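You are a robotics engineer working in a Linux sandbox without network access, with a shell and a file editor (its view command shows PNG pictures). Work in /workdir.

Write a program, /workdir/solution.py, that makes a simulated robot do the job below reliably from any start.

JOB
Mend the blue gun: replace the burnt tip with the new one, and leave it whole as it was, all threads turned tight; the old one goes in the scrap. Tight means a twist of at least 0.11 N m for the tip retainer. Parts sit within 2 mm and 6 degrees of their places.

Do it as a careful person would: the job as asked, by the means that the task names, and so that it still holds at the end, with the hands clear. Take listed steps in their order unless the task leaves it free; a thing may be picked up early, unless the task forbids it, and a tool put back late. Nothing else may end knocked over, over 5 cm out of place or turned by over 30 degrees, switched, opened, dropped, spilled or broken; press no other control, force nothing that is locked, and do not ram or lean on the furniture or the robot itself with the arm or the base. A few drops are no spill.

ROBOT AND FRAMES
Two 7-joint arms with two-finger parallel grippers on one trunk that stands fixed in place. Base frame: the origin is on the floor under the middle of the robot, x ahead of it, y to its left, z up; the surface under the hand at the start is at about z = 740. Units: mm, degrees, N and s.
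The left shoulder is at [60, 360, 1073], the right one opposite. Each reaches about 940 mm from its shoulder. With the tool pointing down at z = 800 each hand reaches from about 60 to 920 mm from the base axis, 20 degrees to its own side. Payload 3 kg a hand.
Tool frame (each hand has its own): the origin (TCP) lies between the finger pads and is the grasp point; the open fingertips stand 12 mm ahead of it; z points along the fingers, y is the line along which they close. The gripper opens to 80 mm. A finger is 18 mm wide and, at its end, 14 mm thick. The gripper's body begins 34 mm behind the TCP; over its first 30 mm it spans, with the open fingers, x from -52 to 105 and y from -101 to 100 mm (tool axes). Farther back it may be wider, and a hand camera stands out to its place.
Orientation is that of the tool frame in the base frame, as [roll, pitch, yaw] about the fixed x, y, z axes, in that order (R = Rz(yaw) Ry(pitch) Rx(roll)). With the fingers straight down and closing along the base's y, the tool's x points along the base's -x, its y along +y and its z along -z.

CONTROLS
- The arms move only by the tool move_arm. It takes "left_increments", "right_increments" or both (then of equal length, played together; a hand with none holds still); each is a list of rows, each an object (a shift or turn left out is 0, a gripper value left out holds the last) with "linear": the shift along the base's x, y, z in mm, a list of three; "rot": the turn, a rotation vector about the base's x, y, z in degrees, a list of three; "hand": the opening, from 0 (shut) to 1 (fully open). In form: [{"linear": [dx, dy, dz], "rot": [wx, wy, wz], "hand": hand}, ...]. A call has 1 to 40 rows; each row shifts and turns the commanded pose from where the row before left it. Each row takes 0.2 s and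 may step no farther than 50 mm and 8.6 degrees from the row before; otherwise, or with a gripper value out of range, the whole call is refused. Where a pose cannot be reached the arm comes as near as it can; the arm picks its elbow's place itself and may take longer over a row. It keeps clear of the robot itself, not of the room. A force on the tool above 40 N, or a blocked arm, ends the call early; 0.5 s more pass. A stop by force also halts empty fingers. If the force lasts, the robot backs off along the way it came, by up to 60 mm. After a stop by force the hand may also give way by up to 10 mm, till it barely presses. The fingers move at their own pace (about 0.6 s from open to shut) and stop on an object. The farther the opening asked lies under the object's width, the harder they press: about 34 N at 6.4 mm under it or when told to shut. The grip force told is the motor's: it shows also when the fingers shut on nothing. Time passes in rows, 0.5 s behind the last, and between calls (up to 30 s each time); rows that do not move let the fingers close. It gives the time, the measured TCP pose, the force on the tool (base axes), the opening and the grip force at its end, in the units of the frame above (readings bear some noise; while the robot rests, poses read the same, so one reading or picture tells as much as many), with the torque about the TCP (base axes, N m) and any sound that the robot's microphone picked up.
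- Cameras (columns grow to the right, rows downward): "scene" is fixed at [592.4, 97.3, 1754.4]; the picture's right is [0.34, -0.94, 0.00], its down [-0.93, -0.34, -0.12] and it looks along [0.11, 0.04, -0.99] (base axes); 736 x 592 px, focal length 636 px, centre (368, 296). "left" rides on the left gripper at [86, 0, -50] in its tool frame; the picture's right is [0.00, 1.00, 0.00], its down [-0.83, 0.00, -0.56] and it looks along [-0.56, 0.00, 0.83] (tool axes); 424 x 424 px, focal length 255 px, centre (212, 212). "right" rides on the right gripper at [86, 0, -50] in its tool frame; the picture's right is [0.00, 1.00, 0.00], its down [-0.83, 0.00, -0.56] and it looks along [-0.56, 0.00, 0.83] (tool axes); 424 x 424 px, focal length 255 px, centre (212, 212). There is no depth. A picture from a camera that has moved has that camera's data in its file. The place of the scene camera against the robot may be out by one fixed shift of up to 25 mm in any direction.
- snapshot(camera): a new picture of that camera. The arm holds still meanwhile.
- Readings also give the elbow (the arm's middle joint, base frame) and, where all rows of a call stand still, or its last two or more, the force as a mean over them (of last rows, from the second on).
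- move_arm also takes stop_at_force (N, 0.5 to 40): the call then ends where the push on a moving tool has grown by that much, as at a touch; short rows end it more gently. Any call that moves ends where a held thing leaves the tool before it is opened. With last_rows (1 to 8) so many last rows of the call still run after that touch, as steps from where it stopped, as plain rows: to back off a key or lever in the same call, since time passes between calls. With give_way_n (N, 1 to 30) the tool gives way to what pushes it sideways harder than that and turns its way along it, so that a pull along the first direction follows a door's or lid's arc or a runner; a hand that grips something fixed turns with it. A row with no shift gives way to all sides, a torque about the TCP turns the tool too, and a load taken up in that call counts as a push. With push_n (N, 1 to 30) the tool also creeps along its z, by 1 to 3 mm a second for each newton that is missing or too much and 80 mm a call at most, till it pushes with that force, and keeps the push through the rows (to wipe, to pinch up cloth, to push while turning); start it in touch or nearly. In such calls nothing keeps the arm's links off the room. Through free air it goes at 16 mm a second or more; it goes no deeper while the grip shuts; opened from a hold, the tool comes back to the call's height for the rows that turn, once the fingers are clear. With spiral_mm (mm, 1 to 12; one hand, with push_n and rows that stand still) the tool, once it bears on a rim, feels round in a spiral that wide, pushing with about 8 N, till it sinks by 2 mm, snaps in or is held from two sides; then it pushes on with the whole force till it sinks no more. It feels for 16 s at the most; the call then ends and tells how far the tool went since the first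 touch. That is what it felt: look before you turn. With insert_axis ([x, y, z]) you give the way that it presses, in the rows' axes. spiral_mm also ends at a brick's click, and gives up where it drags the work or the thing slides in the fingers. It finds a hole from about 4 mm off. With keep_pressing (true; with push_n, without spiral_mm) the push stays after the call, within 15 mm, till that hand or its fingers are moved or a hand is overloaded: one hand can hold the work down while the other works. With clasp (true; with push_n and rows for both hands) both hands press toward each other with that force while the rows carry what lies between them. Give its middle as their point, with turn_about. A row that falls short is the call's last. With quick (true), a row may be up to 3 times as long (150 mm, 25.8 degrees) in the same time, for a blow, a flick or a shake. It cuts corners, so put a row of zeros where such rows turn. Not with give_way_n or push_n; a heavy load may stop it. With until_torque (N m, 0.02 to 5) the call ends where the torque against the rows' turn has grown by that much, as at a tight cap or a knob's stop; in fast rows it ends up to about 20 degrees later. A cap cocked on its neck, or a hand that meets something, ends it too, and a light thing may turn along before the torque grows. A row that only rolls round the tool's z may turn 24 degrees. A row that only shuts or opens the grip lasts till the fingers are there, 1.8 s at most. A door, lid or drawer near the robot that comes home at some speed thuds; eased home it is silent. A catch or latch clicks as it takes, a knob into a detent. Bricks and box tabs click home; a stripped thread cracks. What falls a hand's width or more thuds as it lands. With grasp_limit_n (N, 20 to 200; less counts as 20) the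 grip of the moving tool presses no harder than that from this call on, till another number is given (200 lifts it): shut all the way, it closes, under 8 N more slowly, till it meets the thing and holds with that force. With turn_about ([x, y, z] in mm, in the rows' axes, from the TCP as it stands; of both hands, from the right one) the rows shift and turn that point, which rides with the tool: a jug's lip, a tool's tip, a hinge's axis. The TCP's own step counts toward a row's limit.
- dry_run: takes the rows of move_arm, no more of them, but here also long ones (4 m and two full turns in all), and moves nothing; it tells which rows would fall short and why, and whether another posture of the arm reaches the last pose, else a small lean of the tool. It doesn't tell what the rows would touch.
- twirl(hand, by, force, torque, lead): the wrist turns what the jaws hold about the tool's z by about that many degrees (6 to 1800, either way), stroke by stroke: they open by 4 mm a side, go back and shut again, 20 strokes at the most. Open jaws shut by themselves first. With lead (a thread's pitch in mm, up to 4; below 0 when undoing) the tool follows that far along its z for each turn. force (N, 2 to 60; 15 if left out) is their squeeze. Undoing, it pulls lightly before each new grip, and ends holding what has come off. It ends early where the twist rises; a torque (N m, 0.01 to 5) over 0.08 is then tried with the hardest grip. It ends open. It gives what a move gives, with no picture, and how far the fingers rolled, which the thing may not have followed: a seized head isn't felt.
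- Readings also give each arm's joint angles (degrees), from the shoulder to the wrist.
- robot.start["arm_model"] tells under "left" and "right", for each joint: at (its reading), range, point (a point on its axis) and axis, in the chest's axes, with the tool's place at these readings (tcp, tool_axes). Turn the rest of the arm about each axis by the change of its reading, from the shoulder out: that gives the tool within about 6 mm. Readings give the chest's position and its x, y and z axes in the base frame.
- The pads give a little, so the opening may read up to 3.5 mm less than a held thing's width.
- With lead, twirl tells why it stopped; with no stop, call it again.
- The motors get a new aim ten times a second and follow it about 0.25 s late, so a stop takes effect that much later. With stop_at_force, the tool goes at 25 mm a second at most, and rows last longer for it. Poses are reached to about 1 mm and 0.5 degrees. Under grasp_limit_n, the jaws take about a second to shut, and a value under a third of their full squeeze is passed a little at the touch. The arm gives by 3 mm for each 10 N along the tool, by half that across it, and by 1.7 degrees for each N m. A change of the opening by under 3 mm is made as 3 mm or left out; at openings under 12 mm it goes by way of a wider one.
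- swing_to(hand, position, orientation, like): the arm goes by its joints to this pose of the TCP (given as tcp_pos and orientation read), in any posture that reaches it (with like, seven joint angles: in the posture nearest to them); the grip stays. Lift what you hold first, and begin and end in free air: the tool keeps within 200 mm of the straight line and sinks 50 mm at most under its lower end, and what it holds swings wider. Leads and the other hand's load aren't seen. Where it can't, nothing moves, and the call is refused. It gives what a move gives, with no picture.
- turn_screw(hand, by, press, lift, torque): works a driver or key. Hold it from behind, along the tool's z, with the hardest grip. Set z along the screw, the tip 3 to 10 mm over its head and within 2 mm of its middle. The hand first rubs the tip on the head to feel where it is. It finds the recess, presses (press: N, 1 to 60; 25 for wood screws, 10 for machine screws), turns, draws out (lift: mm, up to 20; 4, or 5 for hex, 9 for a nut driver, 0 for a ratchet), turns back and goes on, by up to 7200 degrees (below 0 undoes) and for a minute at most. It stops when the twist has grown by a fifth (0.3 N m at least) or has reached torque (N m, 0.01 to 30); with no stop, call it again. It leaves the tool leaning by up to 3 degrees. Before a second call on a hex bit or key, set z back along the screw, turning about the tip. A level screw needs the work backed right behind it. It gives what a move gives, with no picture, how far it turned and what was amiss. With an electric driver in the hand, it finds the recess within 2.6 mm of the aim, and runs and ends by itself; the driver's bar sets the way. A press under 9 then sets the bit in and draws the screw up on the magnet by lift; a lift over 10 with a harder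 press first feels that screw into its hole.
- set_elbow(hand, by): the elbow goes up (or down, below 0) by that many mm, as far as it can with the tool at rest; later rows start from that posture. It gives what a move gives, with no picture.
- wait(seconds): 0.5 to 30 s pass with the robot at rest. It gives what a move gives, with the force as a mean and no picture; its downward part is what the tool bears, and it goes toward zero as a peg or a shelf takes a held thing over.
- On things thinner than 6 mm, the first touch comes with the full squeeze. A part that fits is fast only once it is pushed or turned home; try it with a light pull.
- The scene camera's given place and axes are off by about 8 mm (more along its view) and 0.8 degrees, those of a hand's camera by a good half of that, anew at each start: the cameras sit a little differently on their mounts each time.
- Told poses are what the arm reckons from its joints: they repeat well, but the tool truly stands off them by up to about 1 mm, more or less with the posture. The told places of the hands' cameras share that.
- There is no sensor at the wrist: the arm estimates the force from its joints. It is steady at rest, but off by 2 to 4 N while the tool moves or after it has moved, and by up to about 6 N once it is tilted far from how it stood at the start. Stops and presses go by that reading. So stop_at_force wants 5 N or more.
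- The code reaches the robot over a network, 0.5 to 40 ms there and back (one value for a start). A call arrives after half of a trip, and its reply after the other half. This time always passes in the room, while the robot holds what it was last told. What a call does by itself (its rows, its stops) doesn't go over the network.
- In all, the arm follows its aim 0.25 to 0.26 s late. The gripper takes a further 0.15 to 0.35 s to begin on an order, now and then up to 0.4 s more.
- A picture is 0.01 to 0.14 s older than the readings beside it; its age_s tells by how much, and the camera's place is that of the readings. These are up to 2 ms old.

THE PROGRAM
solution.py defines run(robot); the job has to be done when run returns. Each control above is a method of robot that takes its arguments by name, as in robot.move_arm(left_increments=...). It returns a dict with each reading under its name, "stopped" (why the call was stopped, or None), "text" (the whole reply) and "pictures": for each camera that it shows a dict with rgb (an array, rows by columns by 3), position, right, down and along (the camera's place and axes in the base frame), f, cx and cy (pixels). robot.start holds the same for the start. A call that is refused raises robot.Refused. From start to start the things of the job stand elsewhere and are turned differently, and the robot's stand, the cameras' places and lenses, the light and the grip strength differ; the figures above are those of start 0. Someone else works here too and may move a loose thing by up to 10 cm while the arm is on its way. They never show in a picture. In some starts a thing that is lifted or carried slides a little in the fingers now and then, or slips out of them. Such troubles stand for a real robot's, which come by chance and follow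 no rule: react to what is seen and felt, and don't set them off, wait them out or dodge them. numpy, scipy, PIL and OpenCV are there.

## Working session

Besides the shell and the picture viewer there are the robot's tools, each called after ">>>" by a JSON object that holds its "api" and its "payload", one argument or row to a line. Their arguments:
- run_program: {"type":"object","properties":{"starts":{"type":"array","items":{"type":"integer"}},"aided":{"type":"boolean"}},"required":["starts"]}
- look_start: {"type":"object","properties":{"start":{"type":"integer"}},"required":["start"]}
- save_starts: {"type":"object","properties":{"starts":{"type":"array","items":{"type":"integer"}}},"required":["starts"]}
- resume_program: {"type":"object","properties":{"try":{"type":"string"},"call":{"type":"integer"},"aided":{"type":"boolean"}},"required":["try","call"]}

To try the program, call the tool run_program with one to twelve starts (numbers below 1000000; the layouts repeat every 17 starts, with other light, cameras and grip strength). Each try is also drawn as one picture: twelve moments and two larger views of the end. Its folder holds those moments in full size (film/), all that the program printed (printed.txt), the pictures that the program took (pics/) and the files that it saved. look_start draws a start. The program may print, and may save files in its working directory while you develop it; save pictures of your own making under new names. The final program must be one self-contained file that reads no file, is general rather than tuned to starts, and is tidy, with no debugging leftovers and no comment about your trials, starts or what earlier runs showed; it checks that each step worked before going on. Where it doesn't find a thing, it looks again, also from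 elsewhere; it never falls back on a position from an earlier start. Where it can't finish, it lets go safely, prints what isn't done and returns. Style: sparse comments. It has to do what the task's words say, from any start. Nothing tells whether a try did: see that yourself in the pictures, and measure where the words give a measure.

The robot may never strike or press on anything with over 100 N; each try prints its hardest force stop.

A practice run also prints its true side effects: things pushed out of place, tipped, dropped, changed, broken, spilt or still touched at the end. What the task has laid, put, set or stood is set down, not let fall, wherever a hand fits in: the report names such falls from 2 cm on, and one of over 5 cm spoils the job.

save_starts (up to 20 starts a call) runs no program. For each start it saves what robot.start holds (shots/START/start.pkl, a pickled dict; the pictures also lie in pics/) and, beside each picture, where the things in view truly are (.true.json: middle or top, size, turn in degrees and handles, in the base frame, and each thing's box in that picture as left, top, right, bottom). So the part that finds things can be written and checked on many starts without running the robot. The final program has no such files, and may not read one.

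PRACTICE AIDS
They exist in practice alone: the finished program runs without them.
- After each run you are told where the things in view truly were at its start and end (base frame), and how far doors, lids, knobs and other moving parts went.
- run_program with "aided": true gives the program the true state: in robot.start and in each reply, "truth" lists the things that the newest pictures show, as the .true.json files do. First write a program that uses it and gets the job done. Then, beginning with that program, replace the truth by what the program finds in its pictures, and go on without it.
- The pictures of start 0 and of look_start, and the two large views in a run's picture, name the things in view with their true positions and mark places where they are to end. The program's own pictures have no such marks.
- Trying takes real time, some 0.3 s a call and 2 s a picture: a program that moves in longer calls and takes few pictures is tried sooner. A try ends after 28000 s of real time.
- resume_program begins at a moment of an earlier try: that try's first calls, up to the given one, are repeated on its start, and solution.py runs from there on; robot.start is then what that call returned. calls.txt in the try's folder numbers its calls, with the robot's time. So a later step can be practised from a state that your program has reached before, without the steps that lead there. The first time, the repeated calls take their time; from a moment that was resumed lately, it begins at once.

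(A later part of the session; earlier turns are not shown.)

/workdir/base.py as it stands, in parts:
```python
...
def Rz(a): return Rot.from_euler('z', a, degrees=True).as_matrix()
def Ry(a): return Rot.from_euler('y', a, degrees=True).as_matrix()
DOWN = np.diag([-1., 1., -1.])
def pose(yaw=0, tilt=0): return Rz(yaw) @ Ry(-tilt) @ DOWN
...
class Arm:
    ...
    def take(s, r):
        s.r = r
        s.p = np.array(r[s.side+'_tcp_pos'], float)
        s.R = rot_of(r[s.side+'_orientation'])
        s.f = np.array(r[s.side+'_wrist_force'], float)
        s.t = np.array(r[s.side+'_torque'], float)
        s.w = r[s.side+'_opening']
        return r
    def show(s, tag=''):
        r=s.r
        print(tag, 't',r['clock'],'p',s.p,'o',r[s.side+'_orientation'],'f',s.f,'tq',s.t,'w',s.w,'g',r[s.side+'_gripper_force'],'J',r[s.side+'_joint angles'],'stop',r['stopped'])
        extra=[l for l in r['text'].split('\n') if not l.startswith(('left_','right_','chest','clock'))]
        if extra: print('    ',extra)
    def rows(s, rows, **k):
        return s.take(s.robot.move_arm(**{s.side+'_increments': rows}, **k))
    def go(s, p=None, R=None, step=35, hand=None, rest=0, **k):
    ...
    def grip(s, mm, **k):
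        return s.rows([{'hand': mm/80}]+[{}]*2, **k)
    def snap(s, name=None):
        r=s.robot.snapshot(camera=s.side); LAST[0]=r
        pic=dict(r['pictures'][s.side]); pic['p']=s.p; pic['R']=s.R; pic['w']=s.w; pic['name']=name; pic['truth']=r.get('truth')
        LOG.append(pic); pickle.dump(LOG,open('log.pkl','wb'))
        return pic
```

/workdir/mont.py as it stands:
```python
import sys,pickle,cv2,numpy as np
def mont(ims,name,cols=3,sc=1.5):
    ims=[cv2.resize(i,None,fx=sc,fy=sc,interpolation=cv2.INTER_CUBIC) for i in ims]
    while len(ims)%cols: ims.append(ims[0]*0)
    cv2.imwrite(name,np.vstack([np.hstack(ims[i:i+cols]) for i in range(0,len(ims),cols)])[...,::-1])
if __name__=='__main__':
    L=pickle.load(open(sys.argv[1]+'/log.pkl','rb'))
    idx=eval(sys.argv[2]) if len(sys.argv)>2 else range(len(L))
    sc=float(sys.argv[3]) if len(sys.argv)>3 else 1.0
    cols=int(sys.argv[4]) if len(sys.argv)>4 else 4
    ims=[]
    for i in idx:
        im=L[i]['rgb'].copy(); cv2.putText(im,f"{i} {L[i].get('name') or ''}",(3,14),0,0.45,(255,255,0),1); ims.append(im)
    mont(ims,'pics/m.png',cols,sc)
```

View /workdir/pics/m.png

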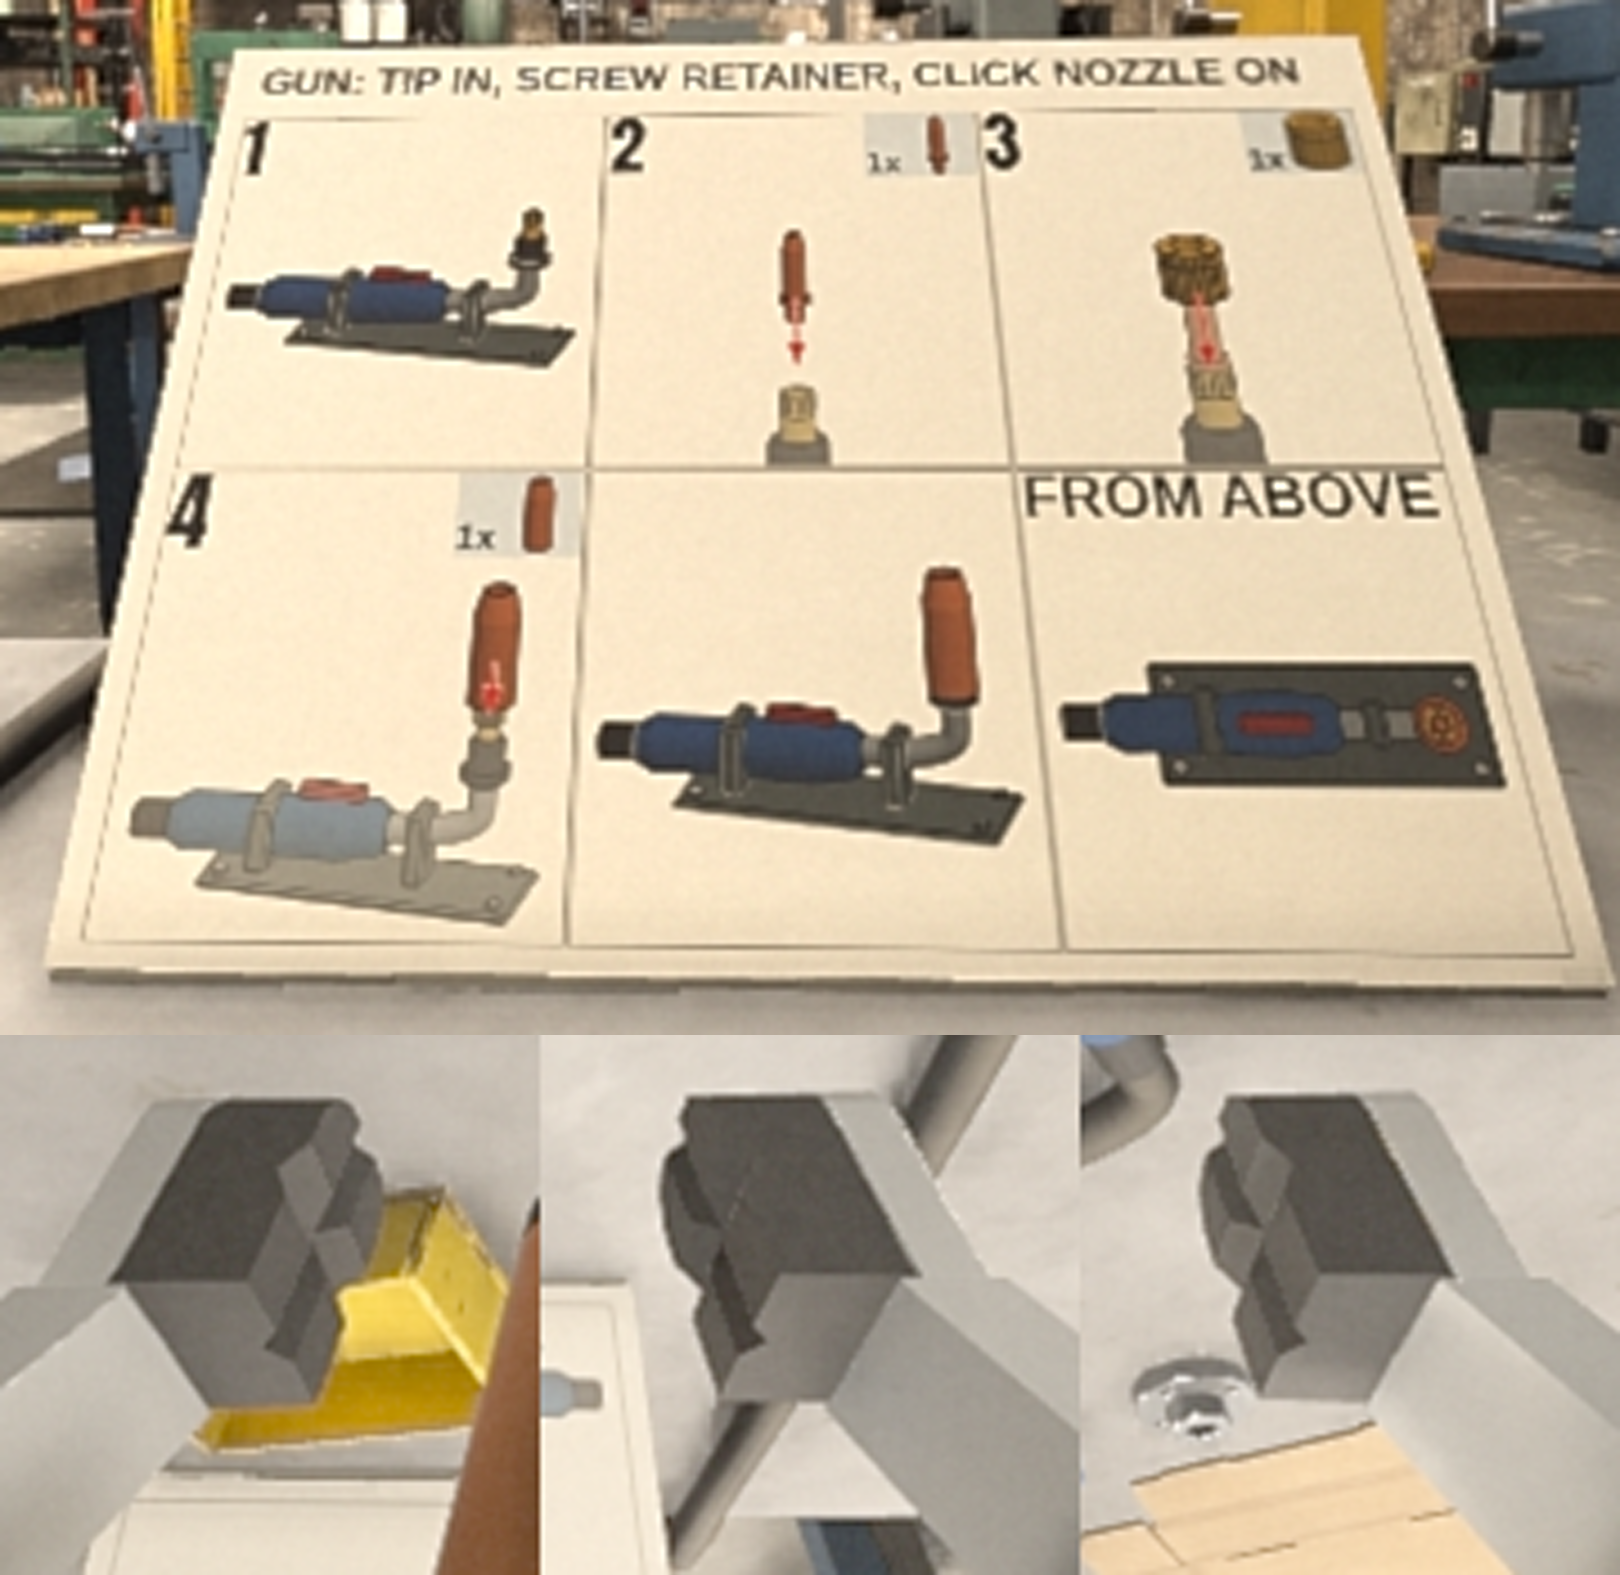

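```bash
cd /workdir; cat > e2.py <<'E'
def truth(robot,name):
    for c in ('left','scene'):
        for t in robot.snapshot(camera=c)['truth']:
            if t['name']==name: return t
def run(robot):
    L=Arm(robot,'left')
    G=np.array([730,90,0.])
    Z=np.array([0,0,1.])
    L.go(G+Z*930,pose(0),hand=0.7); L.go(G+Z*930,pose(0),rest=2); L.show('above'); L.snap('above')
    L.go(G+Z*866,pose(0),step=15,rest=2); L.show('down'); L.snap('down')
    L.grip(0); L.show('grip'); L.snap('grip')
    for i in range(8):
        L.rows([{'linear':[0,0,1.5]}]*2); L.show('pull')
    L.snap('pulled')
    L.go(G+Z*960,pose(0),step=15); L.show('up'); L.snap('up')
    print(truth(robot,'gas nozzle'))
    P=np.array([640,230,0.])
    L.go(P+Z*960); L.go(P+Z*800,pose(0)); L.show('low'); L.snap('low')
    L.go(P+Z*780,step=2,stop_at_force=6); L.show('set')
    L.grip(60); L.show('open'); L.snap('open')
    L.go(P+Z*930); L.snap('left')
    print(truth(robot,'gas nozzle'))
    L.go(G+Z*930,pose(0),hand=1); L.snap('bare')
    L.go(G+Z*905,pose(0)); L.snap('bare')
    L.go(G+Z*900+[-30,0,0],pose(0,35)); L.show('side');L.snap('bare')
    L.go(G+Z*930,pose(0),hand=0.5)
    L.go(G+Z*867,pose(0),step=15,rest=2); L.show('down'); L.snap('down')
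    L.grip(0); L.show('grip'); L.snap('grip')
E
cat base.py e2.py > solution.py
```

```text
(no output)
```

>>> {"api": "run_program", "payload": {
  "starts": [0],
  "aided": true
}}

```text
start 0: the program ran to its end; ended at 35 s after 39 calls; force stops 0; side effects: wg retainer is still touched; picture: runs/005_start0/film.png
truly, at the start (base frame, mm): new tip middle [644.0, 131.0, 761.0], turned -109.0 degrees; tip retainer middle [730.0, 90.0, 856.0], turned -90.0 degrees; gas nozzle middle [730.0, 90.0, 856.0], turned -90.0 degrees; burnt tip middle [730.0, 90.0, 869.0], turned -90.0 degrees; scrap top [871.0, -23.0, 744.0], turned -80.0 degrees; turned boss middle [680.0, -200.0, 751.0], turned -90.0 degrees; copper clamp pad middle [680.0, -280.0, 745.0], turned -90.0 degrees; red star knob middle [670.0, -370.0, 753.0], turned -90.0 degrees; tip holder middle [710.0, -26.0, 747.0], turned -79.0 degrees; foot plate middle [777.0, -255.0, 763.0], turned -90.0 degrees; bronze impeller middle [700.0, 570.0, 749.0], turned -90.0 degrees; plate rest middle [825.0, -255.0, 750.0], turned -90.0 degrees
truly, at the end (base frame, mm): new tip middle [644.0, 131.0, 761.0], turned -109.0 degrees; tip retainer middle [730.0, 90.0, 856.0], turned -90.0 degrees; gas nozzle middle [640.0, 231.0, 778.0], turned -90.0 degrees; burnt tip middle [730.0, 90.0, 869.0], turned -90.0 degrees; scrap top [871.0, -23.0, 744.0], turned -80.0 degrees; tip holder middle [710.0, -26.0, 747.0], turned -79.0 degrees; scrap tray middle [871.0, -23.0, 754.0], turned -80.0 degrees; turned boss middle [680.0, -200.0, 751.0], turned -90.0 degrees; welding gun leaflet middle [1090.0, 74.0, 873.0], turned -92.0 degrees; foot plate middle [777.0, -255.0, 763.0],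 turned -90.0 degrees; copper clamp pad middle [680.0, -280.0, 745.0], turned -90.0 degrees; plate rest middle [825.0, -255.0, 750.0], turned -90.0 degrees; top plate middle [873.0, -255.0, 763.0], turned -90.0 degrees; red star knob middle [670.0, -370.0, 753.0], turned -90.0 degrees
.2 p [730.4  90.4 890.1] o [-180.0, 0.0, 180.0] f [-0.7  0.4  0.1] tq [-0.22 -0.13  0.16] w 31.9 g 33.9 J [16.7, 42.5, 6.7, 83.0, -5.5, 54.9, 24.8] stop None
     ["left joints allow a turn about the tool's z of: [250.0, -110.0]"]
up t 16.7 p [729.6  90.1 959.6] o [-180.0, -0.1, 180.0] f [-0.1 -0.4 -1.6] tq [-0.14  0.18  0.04] w 31.9 g 33.8 J [16.6, 37.3, 7.1, 81.0, -4.8, 62.0, 24.5] stop None
     ["left joints allow a turn about the tool's z of: [250.0, -100.0]"]
{'name': 'gas nozzle', 'centre': [729.0, 90.0, 950.0], 'size': [32.0, 32.0, 76.0], 'yaw': -90.0, 'tilt': 0, 'foot_top_z': [912.0, 988.0]}
low t 19.9 p [640.4 230.2 800.8] o [-180.0, 0.1, -180.0] f [-0.4  1.  -0.1] tq [-0.15 -0.07  0.24] w 31.9 g 34.0 J [8.5, 32.6, 4.0, 116.7, -4.1, 30.7, 15.4] stop None
     ["left joints allow a turn about the tool's z of: [260.0, -140.0]"]
set t 22.4 p [640.4 230.5 787.4] o [-180.0, 0.0, -180.0] f [-0.7  0.8  1.5] tq [-0.18  0.04  0.34] w 31.9 g 34.0 J [8.6, 34.3, 3.8, 116.3, -4.3, 29.6, 15.4] stop stopped in row 9 (left hand): the force on the tool changed by as much as was asked; the commanded pose now lies on the row's line, as far along as the tool got
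     ["left joints allow a turn about the tool's z of: [260.0, -140.0]", "stopped in row 9 (left hand): the force on the tool changed by as much as was asked; the commanded pose now lies on the row's line, as far along as the tool got"]
open t 23.9 p [640.3 230.5 787.4] o [-180.0, 0.0, -180.0] f [-0.5  0.8  1.4] tq [-0.2   0.02  0.35] w 60.1 g 0.1 J [8.6, 34.3, 3.8, 116.3, -4.3, 29.6, 15.4] stop None
     ["left joints allow a turn about the tool's z of: [260.0, -140.0]"]
{'name': 'gas nozzle', 'centre': [640.0, 231.0, 778.0], 'size': [32.0, 32.0, 76.0], 'yaw': -90.0, 'tilt': 0, 'foot_top_z': [740.0, 816.0]}
side t 29.6 p [700.   90.4 900.4] o [179.9, 35.2, -179.7] f [0.3 2.3 3.3] tq [-0.25  0.19 -0.06] w 80.1 g 0.1 J [42.7, 32.1, -23.4, 114.0, -34.6, 4.8, 60.1] stop None
     ["left joints allow a turn about the tool's z of: [290.0, -130.0]"]
down t 33.1 p [730.1  89.9 867.1] o [179.7, -0.1, 179.8] f [0.6 0.8 2.2] tq [-0.21  0.11  0.21] w 40.0 g 0.0 J [17.0, 44.5, 6.5, 82.9, -6.0, 53.1, 25.0] stop None
     ["left joints allow a turn about the tool's z of: [250.0, -110.0]"]
grip t 34.7 p [730.1  89.7 867.2] o [179.7, -0.1, 179.8] f [0.6 0.1 2.4] tq [-0.19  0.1   0.22] w 20.9 g 34.2 J [17.0, 44.5, 6.5, 82.9, -6.0, 53.1, 25.1] stop None
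     ["left joints allow a turn about the tool's z of: [250.0, -110.0]"]
```

```bash
cd /workdir; grep -v "joints allow a turn about the tool's z of: \[[-0-9., ]*\]\"\]" runs/005_start0/printed.txt | cut -c1-150 | head -14; python3 mont.py runs/005_start0 "[2,4,6,9,10,12]" 1.5 3
```

```text
above t 3.9 p [730.   90.7 930.3] o [180.0, 0.0, 180.0] f [-0.5  0.5  1.9] tq [-0.03 -0.05  0.13] w 56.1 g 0.1 J [16.5, 39.3, 7.1, 82.1, -5.3, 58.9, 2
down t 5.9 p [730.4  90.7 865.3] o [180.0, 0.0, 180.0] f [-0.8 -0.1  3.3] tq [-0.16 -0.19  0.17] w 56.1 g 0.2 J [16.8, 44.6, 6.6, 83.2, -5.8, 52.6, 25
grip t 7.6 p [730.2  89.6 865.8] o [-179.9, 0.0, 179.9] f [-0.4 -2.   3.3] tq [-0.29 -0.14  0.17] w 31.9 g 34.1 J [16.8, 44.6, 6.6, 83.2, -5.8, 52.5, 
pull t 8.6 p [730.2  89.7 865.8] o [-179.8, 0.1, 179.9] f [ 2.8 -3.3 -2.6] tq [-0.36 -0.21  0.17] w 31.9 g 34.0 J [16.8, 44.5, 6.6, 83.3, -5.7, 52.4, 
pull t 9.5 p [730.1  89.8 865.8] o [-179.8, 0.1, 179.9] f [ 4.9 -4.1 -7.6] tq [-0.43 -0.31  0.16] w 31.9 g 34.0 J [16.7, 44.4, 6.7, 83.5, -5.7, 52.2, 
pull t 10.5 p [729.8  89.9 865.9] o [-179.7, 0.1, 180.0] f [  6.2  -4.8 -12.7] tq [-0.47 -0.39  0.19] w 31.9 g 33.4 J [16.7, 44.3, 6.7, 83.7, -5.6, 52
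pull t 11.4 p [729.6  89.9 867.6] o [-179.8, 0.1, 180.0] f [  6.3  -3.6 -13.5] tq [-0.39 -0.33  0.17] w 31.9 g 33.9 J [16.8, 44.1, 6.6, 83.6, -5.7, 52
pull t 12.3 p [730.3  89.9 879.6] o [-179.9, -0.1, 180.0] f [-1.8 -1.3 -0.2] tq [-0.19  0.05  0.14] w 31.9 g 34.4 J [16.7, 43.4, 6.7, 83.0, -5.5, 54.0
     ["left joints allow a turn about the tool's z of: [250.0, -110.0]", 'heard: pop']
pull t 13.3 p [730.6  90.4 883. ] o [-180.0, 0.0, 180.0] f [-0.5 -0.1  0.4] tq [-0.08  0.04  0.11] w 31.9 g 34.1 J [16.7, 43.1, 6.7, 83.0, -5.6, 54.2,
pull t 14.2 p [730.7  90.3 886.1] o [-180.0, 0.0, 180.0] f [-0.7 -0.1  0.1] tq [-0.13  0.08  0.16] w 31.9 g 34.1 J [16.7, 42.8, 6.7, 83.0, -5.6, 54.5,
pull t 15.2 p [730.4  90.4 890.1] o [-180.0, 0.0, 180.0] f [-0.7  0.4  0.1] tq [-0.22 -0.13  0.16] w 31.9 g 33.9 J [16.7, 42.5, 6.7, 83.0, -5.5, 54.9,
up t 16.7 p [729.6  90.1 959.6] o [-180.0, -0.1, 180.0] f [-0.1 -0.4 -1.6] tq [-0.14  0.18  0.04] w 31.9 g 33.8 J [16.6, 37.3, 7.1, 81.0, -4.8, 62.0, 
{'name': 'gas nozzle', 'centre': [729.0, 90.0, 950.0], 'size': [32.0, 32.0, 76.0], 'yaw': -90.0, 'tilt': 0, 'foot_top_z': [912.0, 988.0]}
```

View /workdir/pics/m.png

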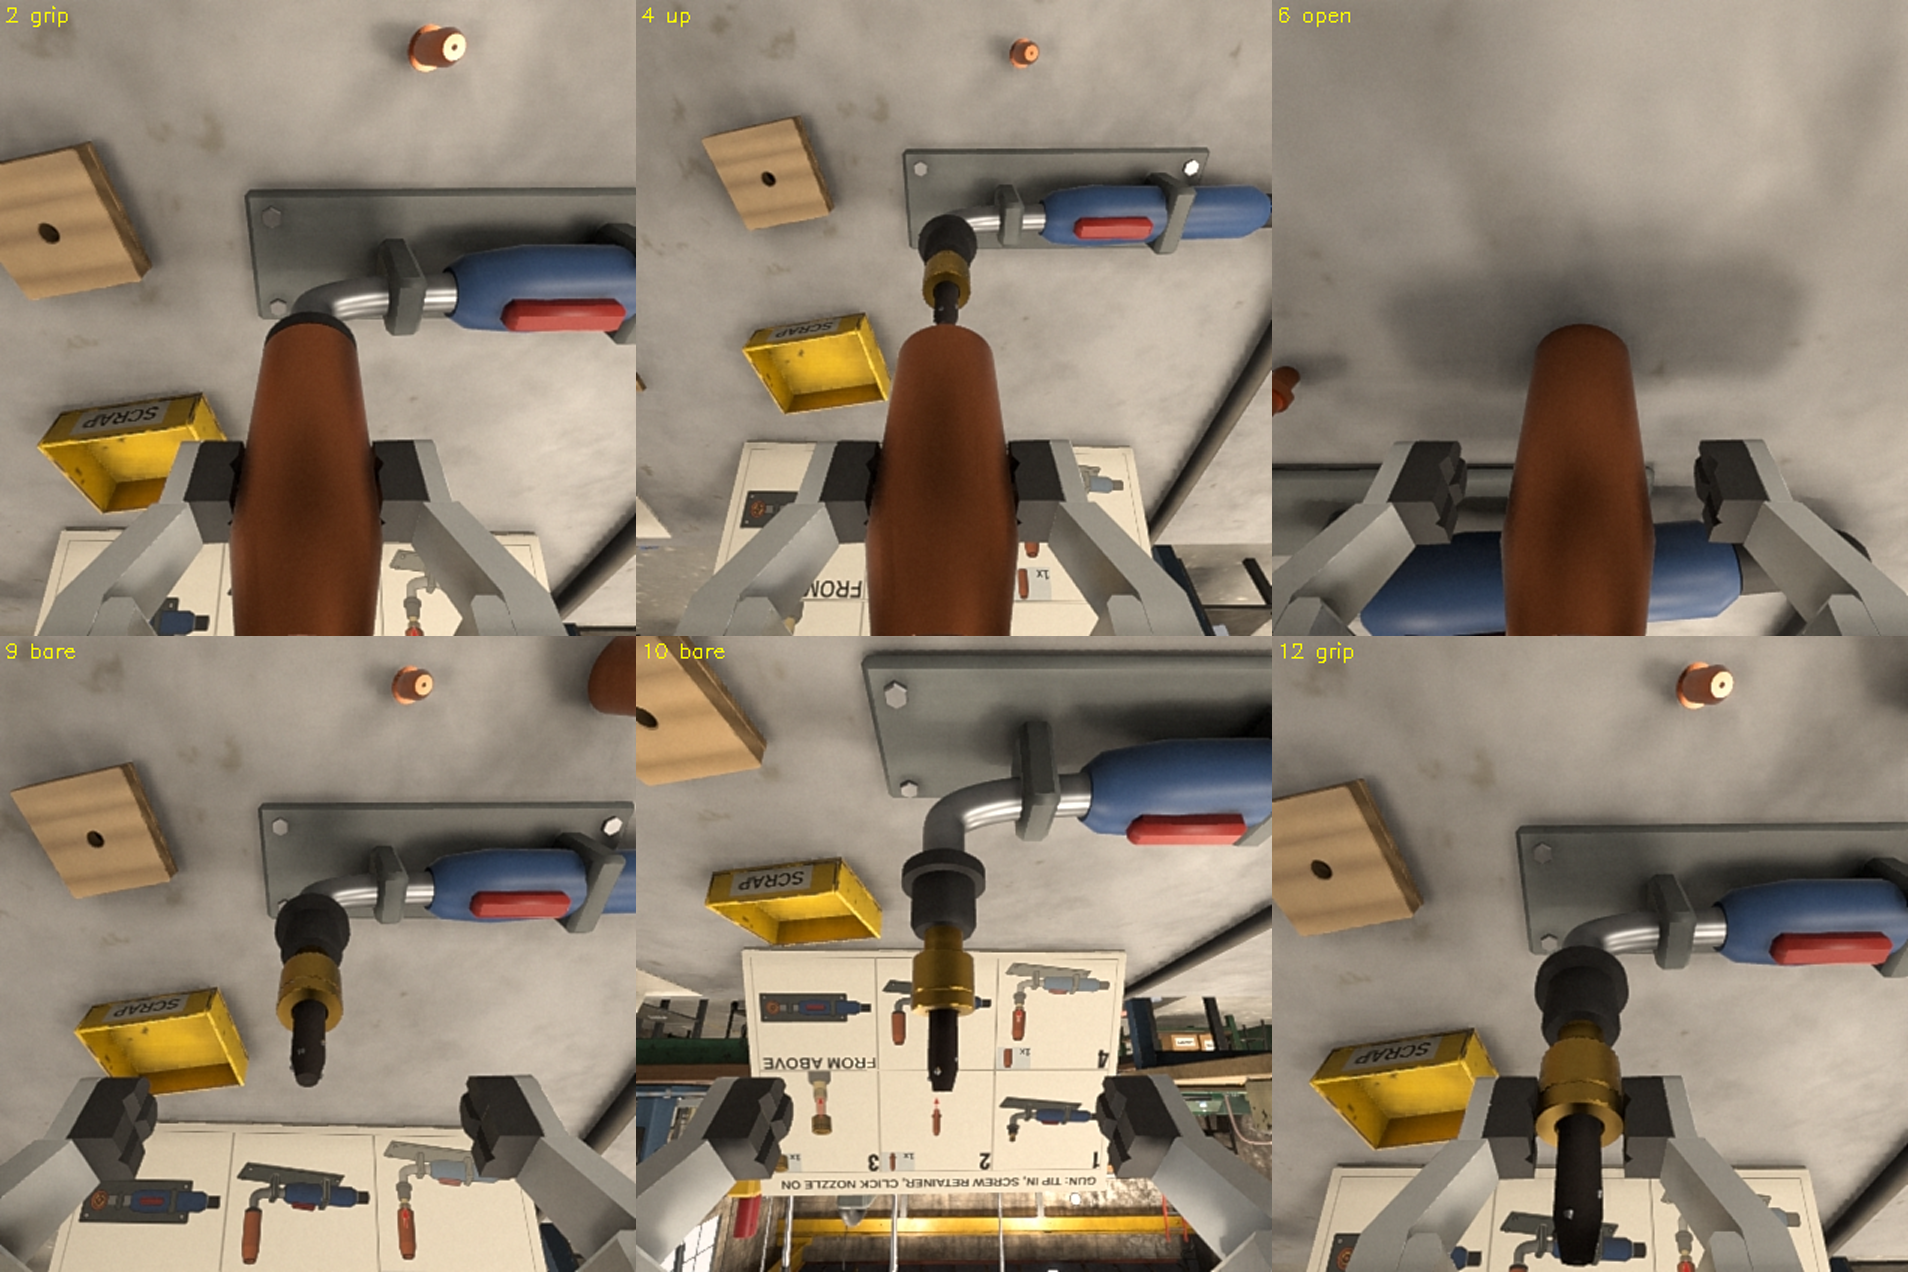

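```bash
cd /workdir; tail -8 runs/005_start0/calls.txt; python3 - <<'E'
s=open('base.py').read()
s=s.replace("if not l.startswith(('left_','right_','chest','clock'))]","if not l.startswith(('left_','right_','chest','clock','left joints','right joints'))]")
s=s.replace(",'J',r[s.side+'_joint angles'],'stop',r['stopped'])",",'J7',r[s.side+'_joint angles'][6])")
open('base.py','w').write(s)
E
cat > e3.py <<'E'
def truth(robot,name):
    for c in ('left','scene'):
        for t in robot.snapshot(camera=c)['truth']:
            if t['name']==name: return t
def run(robot):
    L=Arm(robot,'left')
    G=np.array([730,90,0.])
    Z=np.array([0,0,1.])
    L.go(G+Z*862,pose(0),step=15,rest=2); L.show('down'); L.snap('down')
    for i in range(8):
        r=L.take(robot.twirl(hand='left',by=-180,force=30,lead=-1.5,torque=0.5)); L.show('twirl'); L.snap('tw')
        print({k:v for k,v in r.items() if not k.startswith(('left_','right_','chest','text','truth'))})
        print(truth(robot,'tip retainer'))
        if L.r['left_gripper_force']>5: break
E
cat base.py e3.py > solution.py
```

```text
32 28.0 s snapshot
33 29.6 s move_arm
34 29.6 s snapshot
35 31.2 s move_arm
36 33.1 s move_arm
37 33.1 s snapshot
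38 34.7 s move_arm
39 34.7 s snapshot
```

>>> {"api": "resume_program", "payload": {
  "try": "005_start0",
  "call": 36,
  "aided": true
}}

```text
start 0: the program ran to its end; ended at 176 s after 23 calls; force stops 0; side effects: wg retainer is still touched; picture: runs/006_start0/film.png
truly, at the start (base frame, mm): new tip middle [644.0, 131.0, 761.0], turned -109.0 degrees; tip retainer middle [730.0, 90.0, 856.0], turned -90.0 degrees; gas nozzle middle [730.0, 90.0, 856.0], turned -90.0 degrees; burnt tip middle [730.0, 90.0, 869.0], turned -90.0 degrees; scrap top [871.0, -23.0, 744.0], turned -80.0 degrees; turned boss middle [680.0, -200.0, 751.0], turned -90.0 degrees; copper clamp pad middle [680.0, -280.0, 745.0], turned -90.0 degrees; red star knob middle [670.0, -370.0, 753.0], turned -90.0 degrees; tip holder middle [710.0, -26.0, 747.0], turned -79.0 degrees; foot plate middle [777.0, -255.0, 763.0], turned -90.0 degrees; bronze impeller middle [700.0, 570.0, 749.0], turned -90.0 degrees; plate rest middle [825.0, -255.0, 750.0], turned -90.0 degrees
truly, at the end (base frame, mm): new tip middle [644.0, 131.0, 761.0], turned -109.0 degrees; tip retainer middle [730.0, 90.0, 865.0], turned 76.0 degrees; gas nozzle middle [640.0, 231.0, 778.0], turned -90.0 degrees; burnt tip middle [730.0, 90.0, 869.0], turned -90.0 degrees; scrap top [871.0, -23.0, 744.0], turned -80.0 degrees; tip holder middle [710.0, -26.0, 747.0], turned -79.0 degrees; scrap tray middle [871.0, -23.0, 754.0], turned -80.0 degrees; turned boss middle [680.0, -200.0, 751.0], turned -90.0 degrees; welding gun leaflet middle [1090.0, 74.0, 873.0], turned -92.0 degrees; foot plate middle [777.0, -255.0, 763.0], turned -90.0 degrees; copper clamp pad middle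 [680.0, -280.0, 745.0], turned -90.0 degrees; plate rest middle [825.0, -255.0, 750.0], turned -90.0 degrees; top plate middle [873.0, -255.0, 763.0], turned -90.0 degrees; red star knob middle [670.0, -370.0, 753.0], turned -90.0 degrees
p_z': [847.0, 866.0]}
twirl t 76.4 p [730.5  89.6 863. ] o [180.0, 0.2, -179.5] f [-0.6  0.6  1. ] tq [-0.35 -0.03  0.14] w 32.6 g 0.1 J7 24.7
     ['fingers rolled: -180.0', 'strokes: 3']
{'stopped': None, 'clock': 76.4, 'fingers rolled': -180.0, 'strokes': 3, 'pictures': {}}
{'name': 'tip retainer', 'centre': [730.0, 90.0, 857.0], 'size': [22.0, 22.0, 19.0], 'yaw': -104.0, 'tilt': 0, 'foot_top_z': [848.0, 867.0]}
twirl t 96.6 p [729.7  89.8 863.4] o [179.7, 0.1, -179.4] f [-0.2  1.1 -0.1] tq [-0.16 -0.07 -0.07] w 32.6 g 0.2 J7 24.7
     ['fingers rolled: -180.0', 'strokes: 3']
{'stopped': None, 'clock': 96.6, 'fingers rolled': -180.0, 'strokes': 3, 'pictures': {}}
{'name': 'tip retainer', 'centre': [730.0, 90.0, 858.0], 'size': [22.0, 22.0, 19.0], 'yaw': 76.0, 'tilt': 0, 'foot_top_z': [848.0, 867.0]}
twirl t 117.2 p [730.2  89.4 864.3] o [179.7, 0.0, -179.1] f [-0.2  0.3  1.1] tq [-0.04 -0.12  0.06] w 32.6 g 0.0 J7 24.7
     ['fingers rolled: -180.0', 'strokes: 3']
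{'stopped': None, 'clock': 117.2, 'fingers rolled': -180.0, 'strokes': 3, 'pictures': {}}
{'name': 'tip retainer', 'centre': [730.0, 90.0, 858.0], 'size': [22.0, 22.0, 19.0], 'yaw': -104.0, 'tilt': 0, 'foot_top_z': [849.0, 868.0]}
twirl t 137.5 p [729.3  89.7 865. ] o [179.7, 0.1, -179.3] f [0.  1.2 1.2] tq [-0.25 -0.01  0.21] w 32.6 g 0.1 J7 24.3
     ['fingers rolled: -180.0', 'strokes: 3']
{'stopped': None, 'clock': 137.5, 'fingers rolled': -180.0, 'strokes': 3, 'pictures': {}}
{'name': 'tip retainer', 'centre': [730.0, 90.0, 859.0], 'size': [22.0, 22.0, 19.0], 'yaw': 76.0, 'tilt': 0, 'foot_top_z': [849.0, 868.0]}
twirl t 158.1 p [729.9  89.5 865.6] o [179.7, 0.1, -179.2] f [-0.4 -0.2  0.1] tq [-0.01  0.    0.15] w 32.6 g 0.0 J7 24.3
     ['fingers rolled: -180.0', 'strokes: 3']
{'stopped': None, 'clock': 158.1, 'fingers rolled': -180.0, 'strokes': 3, 'pictures': {}}
{'name': 'tip retainer', 'centre': [730.0, 90.0, 859.0], 'size': [22.0, 22.0, 19.0], 'yaw': -104.0, 'tilt': 0, 'foot_top_z': [850.0, 869.0]}
twirl t 176.1 p [729.6  89.9 871.5] o [179.6, 0.1, -178.9] f [0.  1.2 0.4] tq [-0.22 -0.1   0.13] w 20.7 g 30.0 J7 24.6
     ['fingers rolled: -180.0', 'strokes: 3', 'stopped: it has come off its thread and is still held']
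{'stopped': 'it has come off its thread and is still held', 'clock': 176.1, 'fingers rolled': -180.0, 'strokes': 3, 'pictures': {}}
{'name': 'tip retainer', 'centre': [730.0, 90.0, 865.0], 'size': [22.0, 22.0, 19.0], 'yaw': 76.0, 'tilt': 1, 'foot_top_z': [855.0, 874.0]}
```

```bash
cd /workdir; head -12 runs/006_start0/printed.txt; tail -4 runs/006_start0/calls.txt; cat > e4.py <<'E'
def truth(robot,name):
    for c in ('left','scene'):
        for t in robot.snapshot(camera=c)['truth']:
            if t['name']==name: return t
def run(robot):
    L=Arm(robot,'left')
    G=np.array([730,90,0.])
    Z=np.array([0,0,1.])
    L.go(G+Z*915,pose(0),step=8,rest=2); L.show('up'); L.snap('up')
    print(truth(robot,'tip retainer'),truth(robot,'burnt tip'))
    P=np.array([810,200,0.])
    L.go(P+Z*915); L.go(P+Z*770,pose(0)); L.show('low'); L.snap('low')
    L.go(P+Z*750,step=2,stop_at_force=6); L.show('set')
    L.grip(50); L.show('open'); L.snap('open')
    L.go(P+Z*800); L.snap('left'); L.go(P+Z*930)
    print(truth(robot,'tip retainer'))
    L.go(G+Z*930,pose(0),hand=0.4); L.snap('bare')
    L.go(G+Z*900+[-30,0,0],pose(0,35)); L.show('side');L.snap('side')
    L.go(G+Z*930,pose(0),hand=0.4)
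    L.go(G+Z*880,pose(0),step=15,rest=2); L.show('down'); L.snap('down')
    L.grip(0); L.show('grip'); L.snap('grip')
    for i in range(5):
        L.rows([{'linear':[0,0,1.5]}]*2); L.show('pull')
    L.go(G+Z*920,pose(0),step=15,rest=2); L.show('up'); L.snap('up')
    print(truth(robot,'burnt tip'))
    L.go(G+Z*880+[-10,40,0],pose(0),step=15,rest=2);  L.snap('seat')
    L.go(G+Z*880+[50,40,0],pose(0),step=15,rest=2);  L.snap('seat')
    L.go(G+Z*930+[50,40,0],pose(0),step=15,rest=2)
    L.go(G+Z*930,pose(0),step=15,rest=2)
    S=np.array([871,-23,0.])
    for tilt in (0,15,30,45):
      for yaw in (0,-25,-180,-205):
        R=Rz(-25)@Ry(-tilt)@Rz(yaw+25)@DOWN
        d=S+Z*780-L.p; w=Rot.from_matrix(R@L.R.T).as_rotvec(degrees=True)
        if yaw<=-180: 
            rows=[{'rot':[0,0,yaw]},{'linear':list(d),'rot':list(Rot.from_matrix(R@(Rz(yaw)@L.R).T).as_rotvec(degrees=True))}]
        else: rows=[{'linear':list(d),'rot':list(w)}]
        r=robot.dry_run(left_increments=rows)
        print(tilt,yaw,{k:v for k,v in r.items() if k!='truth'})
E
cat base.py e4.py > solution.py
```

```text
down t 34.2 p [730.2  89.9 861.8] o [-180.0, 0.0, -179.8] f [-0.4 -0.2  2.3] tq [-0.15  0.09  0.12] w 40.0 g 0.1 J7 25.2
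twirl t 55.8 p [729.3  89.7 862.7] o [-179.9, 0.0, -179.8] f [-1.   0.5  0.1] tq [ 0.   -0.18 -0.03] w 33.7 g 0.1 J7 24.7
     ['fingers rolled: -180.0', 'strokes: 3']
{'stopped': None, 'clock': 55.8, 'fingers rolled': -180.0, 'strokes': 3, 'pictures': {}}
{'name': 'tip retainer', 'centre': [730.0, 90.0, 857.0], 'size': [22.0, 22.0, 19.0], 'yaw': 75.0, 'tilt': 0, 'foot_top_z': [847.0, 866.0]}
twirl t 76.4 p [730.5  89.6 863. ] o [180.0, 0.2, -179.5] f [-0.6  0.6  1. ] tq [-0.35 -0.03  0.14] w 32.6 g 0.1 J7 24.7
     ['fingers rolled: -180.0', 'strokes: 3']
{'stopped': None, 'clock': 76.4, 'fingers rolled': -180.0, 'strokes': 3, 'pictures': {}}
{'name': 'tip retainer', 'centre': [730.0, 90.0, 857.0], 'size': [22.0, 22.0, 19.0], 'yaw': -104.0, 'tilt': 0, 'foot_top_z': [848.0, 867.0]}
twirl t 96.6 p [729.7  89.8 863.4] o [179.7, 0.1, -179.4] f [-0.2  1.1 -0.1] tq [-0.16 -0.07 -0.07] w 32.6 g 0.2 J7 24.7
     ['fingers rolled: -180.0', 'strokes: 3']
{'stopped': None, 'clock': 96.6, 'fingers rolled': -180.0, 'strokes': 3, 'pictures': {}}
56 158.2 s snapshot
57 176.1 s twirl
58 176.1 s snapshot
59 176.2 s snapshot
```

>>> {"api": "resume_program", "payload": {
  "try": "006_start0",
  "call": 57,
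  "aided": true
}}

```text
start 0: the program ran to its end; ended at 210 s after 53 calls; force stops 0; side effects: wg tip old is still touched; picture: runs/007_start0/film.png
truly, at the start (base frame, mm): new tip middle [644.0, 131.0, 761.0], turned -109.0 degrees; tip retainer middle [730.0, 90.0, 856.0], turned -90.0 degrees; gas nozzle middle [730.0, 90.0, 856.0], turned -90.0 degrees; burnt tip middle [730.0, 90.0, 869.0], turned -90.0 degrees; scrap top [871.0, -23.0, 744.0], turned -80.0 degrees; turned boss middle [680.0, -200.0, 751.0], turned -90.0 degrees; copper clamp pad middle [680.0, -280.0, 745.0], turned -90.0 degrees; red star knob middle [670.0, -370.0, 753.0], turned -90.0 degrees; tip holder middle [710.0, -26.0, 747.0], turned -79.0 degrees; foot plate middle [777.0, -255.0, 763.0], turned -90.0 degrees; bronze impeller middle [700.0, 570.0, 749.0], turned -90.0 degrees; plate rest middle [825.0, -255.0, 750.0], turned -90.0 degrees
truly, at the end (base frame, mm): new tip middle [644.0, 131.0, 761.0], turned -109.0 degrees; tip retainer middle [811.0, 201.0, 749.0], turned 75.0 degrees; gas nozzle middle [640.0, 231.0, 778.0], turned -90.0 degrees; burnt tip middle [731.0, 91.0, 916.0], turned -90.0 degrees; scrap top [871.0, -23.0, 744.0], turned -80.0 degrees; tip holder middle [710.0, -26.0, 747.0], turned -79.0 degrees; scrap tray middle [871.0, -23.0, 754.0], turned -80.0 degrees; turned boss middle [680.0, -200.0, 751.0], turned -90.0 degrees; welding gun leaflet middle [1090.0, 74.0, 873.0], turned -92.0 degrees; copper clamp pad middle [680.0, -280.0, 745.0], turned -90.0 degrees; foot plate middle [777.0, -255.0, 763.0], turned -90.0 degrees; red star knob middle [670.0, -370.0, 753.0], turned -90.0 degrees; plate rest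 middle [825.0, -255.0, 750.0], turned -90.0 degrees; top plate middle [873.0, -255.0, 763.0], turned -90.0 degrees
: 'left hand would fall short: row 2 (row 2: the arm is stretched; short by 76.0 mm and 5.0 degrees; no clear posture reaches the last pose from here)', 'left hand would fall short': 'row 2 (row 2: the arm is stretched; short by 76.0 mm and 5.0 degrees; no clear posture reaches the last pose from here)', 'pictures': {}}
15 -205 {'stopped': None, 'text': 'left hand would fall short: row 2 (row 2: the arm is stretched; short by 76.0 mm and 5.0 degrees; no clear posture reaches the last pose from here)', 'left hand would fall short': 'row 2 (row 2: the arm is stretched; short by 76.0 mm and 5.0 degrees; no clear posture reaches the last pose from here)', 'pictures': {}}
30 0 {'stopped': None, 'text': 'left hand would fall short: row 1 (row 1: the arm is stretched; short by 24.0 mm and 3.0 degrees; no clear posture reaches the last pose from here)', 'left hand would fall short': 'row 1 (row 1: the arm is stretched; short by 24.0 mm and 3.0 degrees; no clear posture reaches the last pose from here)', 'pictures': {}}
30 -25 {'stopped': None, 'text': 'left hand would fall short: row 1 (row 1: the arm is stretched; short by 23.0 mm and 4.0 degrees; no clear posture reaches the last pose from here)', 'left hand would fall short': 'row 1 (row 1: the arm is stretched; short by 23.0 mm and 4.0 degrees; no clear posture reaches the last pose from here)', 'pictures': {}}
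30 -180 {'stopped': None, 'text': 'left hand would fall short: row 2 (row 2: the arm is stretched; short by 24.0 mm and 3.0 degrees; no clear posture reaches the last pose from here)', 'left hand would fall short': 'row 2 (row 2: the arm is stretched; short by 24.0 mm and 3.0 degrees; no clear posture reaches the last pose from here)', 'pictures': {}}
30 -205 {'stopped': None, 'text': 'left hand would fall short: row 2 (row 2: the arm is stretched; short by 23.0 mm and 3.0 degrees; no clear posture reaches the last pose from here)', 'left hand would fall short': 'row 2 (row 2: the arm is stretched; short by 23.0 mm and 3.0 degrees; no clear posture reaches the last pose from here)', 'pictures': {}}
45 0 {'stopped': None, 'text': 'every row is in reach', 'every row is in reach': '', 'pictures': {}}
45 -25 {'stopped': None, 'text': 'every row is in reach', 'every row is in reach': '', 'pictures': {}}
45 -180 {'stopped': None, 'text': 'every row is in reach', 'every row is in reach': '', 'pictures': {}}
45 -205 {'stopped': None, 'text': 'every row is in reach', 'every row is in reach': '', 'pictures': {}}
```

```bash
cd /workdir; head -24 runs/007_start0/printed.txt | cut -c1-330; python3 mont.py runs/007_start0 "[0,2,5,7,8,9]" 1.5 3
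```

```text
up t 178.2 p [730.4  90.2 915.1] o [179.9, -0.2, -179.9] f [-0.3  1.9  0.4] tq [-0.41  0.1  -0.03] w 20.7 g 30.3 J7 23.3
{'name': 'tip retainer', 'centre': [731.0, 90.0, 908.0], 'size': [22.0, 22.0, 19.0], 'yaw': 75.0, 'tilt': 0, 'foot_top_z': [899.0, 918.0]} {'name': 'burnt tip', 'centre': [730.0, 90.0, 869.0], 'size': [13.0, 13.0, 43.0], 'yaw': -90.0, 'tilt': 0, 'foot_top_z': [848.0, 891.0]}
low t 181.2 p [809.6 200.2 770.8] o [179.9, 0.3, -179.9] f [-0.9  0.9  1.2] tq [-0.08 -0.08  0.2 ] w 20.7 g 30.4 J7 12.8
set t 183.8 p [810.2 200.2 756.4] o [179.9, 0.2, -179.9] f [0.  0.1 3.1] tq [-0.13  0.03  0.25] w 20.7 g 30.7 J7 12.7
     ["stopped in row 10 (left hand): the force on the tool changed by as much as was asked; the commanded pose now lies on the row's line, as far along as the tool got"]
open t 185.3 p [810.3 200.2 756.4] o [179.9, 0.3, -179.9] f [0.  0.1 3.4] tq [-0.13  0.03  0.26] w 49.5 g 0.0 J7 12.7
{'name': 'tip retainer', 'centre': [811.0, 201.0, 749.0], 'size': [22.0, 22.0, 19.0], 'yaw': 75.0, 'tilt': 0, 'foot_top_z': [740.0, 759.0]}
side t 190.8 p [699.8  88.9 900.1] o [-179.9, 34.8, -179.9] f [-1.3  1.   2. ] tq [-0.18  0.15 -0.12] w 31.7 g 0.1 J7 55.3
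down t 194.1 p [730.3  90.4 880.5] o [179.9, 0.1, 179.8] f [-1.   1.5  1.5] tq [-0.17 -0.18  0.18] w 31.7 g 0.1 J7 23.8
grip t 195.9 p [730.3  90.3 880.5] o [179.9, 0.1, 179.8] f [-0.5  1.   1.4] tq [-0.15 -0.08  0.23] w 9.0 g 33.5 J7 23.8
pull t 196.9 p [730.1  90.1 882.8] o [179.9, 0.1, 179.9] f [-0.6  1.3  1. ] tq [-0.18 -0.15  0.16] w 9.0 g 33.8 J7 23.8
pull t 197.8 p [730.2  90.2 885.9] o [179.9, 0.1, 179.9] f [-0.7  1.1  0.8] tq [-0.13 -0.16  0.13] w 9.0 g 33.9 J7 23.8
pull t 198.8 p [730.1  90.1 889.6] o [179.9, 0.1, 179.8] f [-0.8  1.   0.8] tq [-0.23 -0.09  0.12] w 9.0 g 34.2 J7 23.8
pull t 199.7 p [730.2  90.1 891.7] o [179.9, 0.1, 179.8] f [-0.7  0.8  0.6] tq [-0.2  -0.11  0.11] w 9.0 g 34.2 J7 23.7
pull t 200.6 p [729.9  90.2 894.6] o [179.9, 0.1, 179.8] f [-0.7  1.2  0.5] tq [-0.25 -0.1   0.1 ] w 9.0 g 33.8 J7 23.7
up t 202.0 p [730.1  90.2 920.2] o [-179.7, 0.2, -179.6] f [-0.2  1.3  0.9] tq [-0.33 -0.19  0.09] w 9.0 g 34.2 J7 23.9
{'name': 'burnt tip', 'centre': [730.0, 90.0, 909.0], 'size': [13.0, 13.0, 43.0], 'yaw': -90.0, 'tilt': 1, 'foot_top_z': [888.0, 931.0]}
0 0 {'stopped': None, 'text': 'left hand would fall short: row 1 (row 1: the arm is stretched; short by 119.0 mm and 0.0 degrees; no clear posture reaches the last pose from here)', 'left hand would fall short': 'row 1 (row 1: the arm is stretched; short by 119.0 mm and 0.0 degrees; no clear posture reaches the last pose from he
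0 -25 {'stopped': None, 'text': 'left hand would fall short: row 1 (row 1: the arm is stretched; short by 119.0 mm and 12.0 degrees; no clear posture reaches the last pose from here)', 'left hand would fall short': 'row 1 (row 1: the arm is stretched; short by 119.0 mm and 12.0 degrees; no clear posture reaches the last pose fro
0 -180 {'stopped': None, 'text': 'left hand would fall short: row 2 (row 2: the arm is stretched; short by 121.0 mm and 0.0 degrees; no clear posture reaches the last pose from here)', 'left hand would fall short': 'row 2 (row 2: the arm is stretched; short by 121.0 mm and 0.0 degrees; no clear posture reaches the last pose from
0 -205 {'stopped': None, 'text': 'left hand would fall short: row 2 (row 2: the arm is stretched; short by 121.0 mm and 0.0 degrees; no clear posture reaches the last pose from here)', 'left hand would fall short': 'row 2 (row 2: the arm is stretched; short by 121.0 mm and 0.0 degrees; no clear posture reaches the last pose from
15 0 {'stopped': None, 'text': 'left hand would fall short: row 1 (row 1: the arm is stretched; short by 74.0 mm and 5.0 degrees; no clear posture reaches the last pose from here)', 'left hand would fall short': 'row 1 (row 1: the arm is stretched; short by 74.0 mm and 5.0 degrees; no clear posture reaches the last pose from her
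15 -25 {'stopped': None, 'text': 'left hand would fall short: row 1 (row 1: the arm is stretched; short by 74.0 mm and 9.0 degrees; no clear posture reaches the last pose from here)', 'left hand would fall short': 'row 1 (row 1: the arm is stretched; short by 74.0 mm and 9.0 degrees; no clear posture reaches the last pose from h
15 -180 {'stopped': None, 'text': 'left hand would fall short: row 2 (row 2: the arm is stretched; short by 76.0 mm and 5.0 degrees; no clear posture reaches the last pose from here)', 'left hand would fall short': 'row 2 (row 2: the arm is stretched; short by 76.0 mm and 5.0 degrees; no clear posture reaches the last pose from 
```

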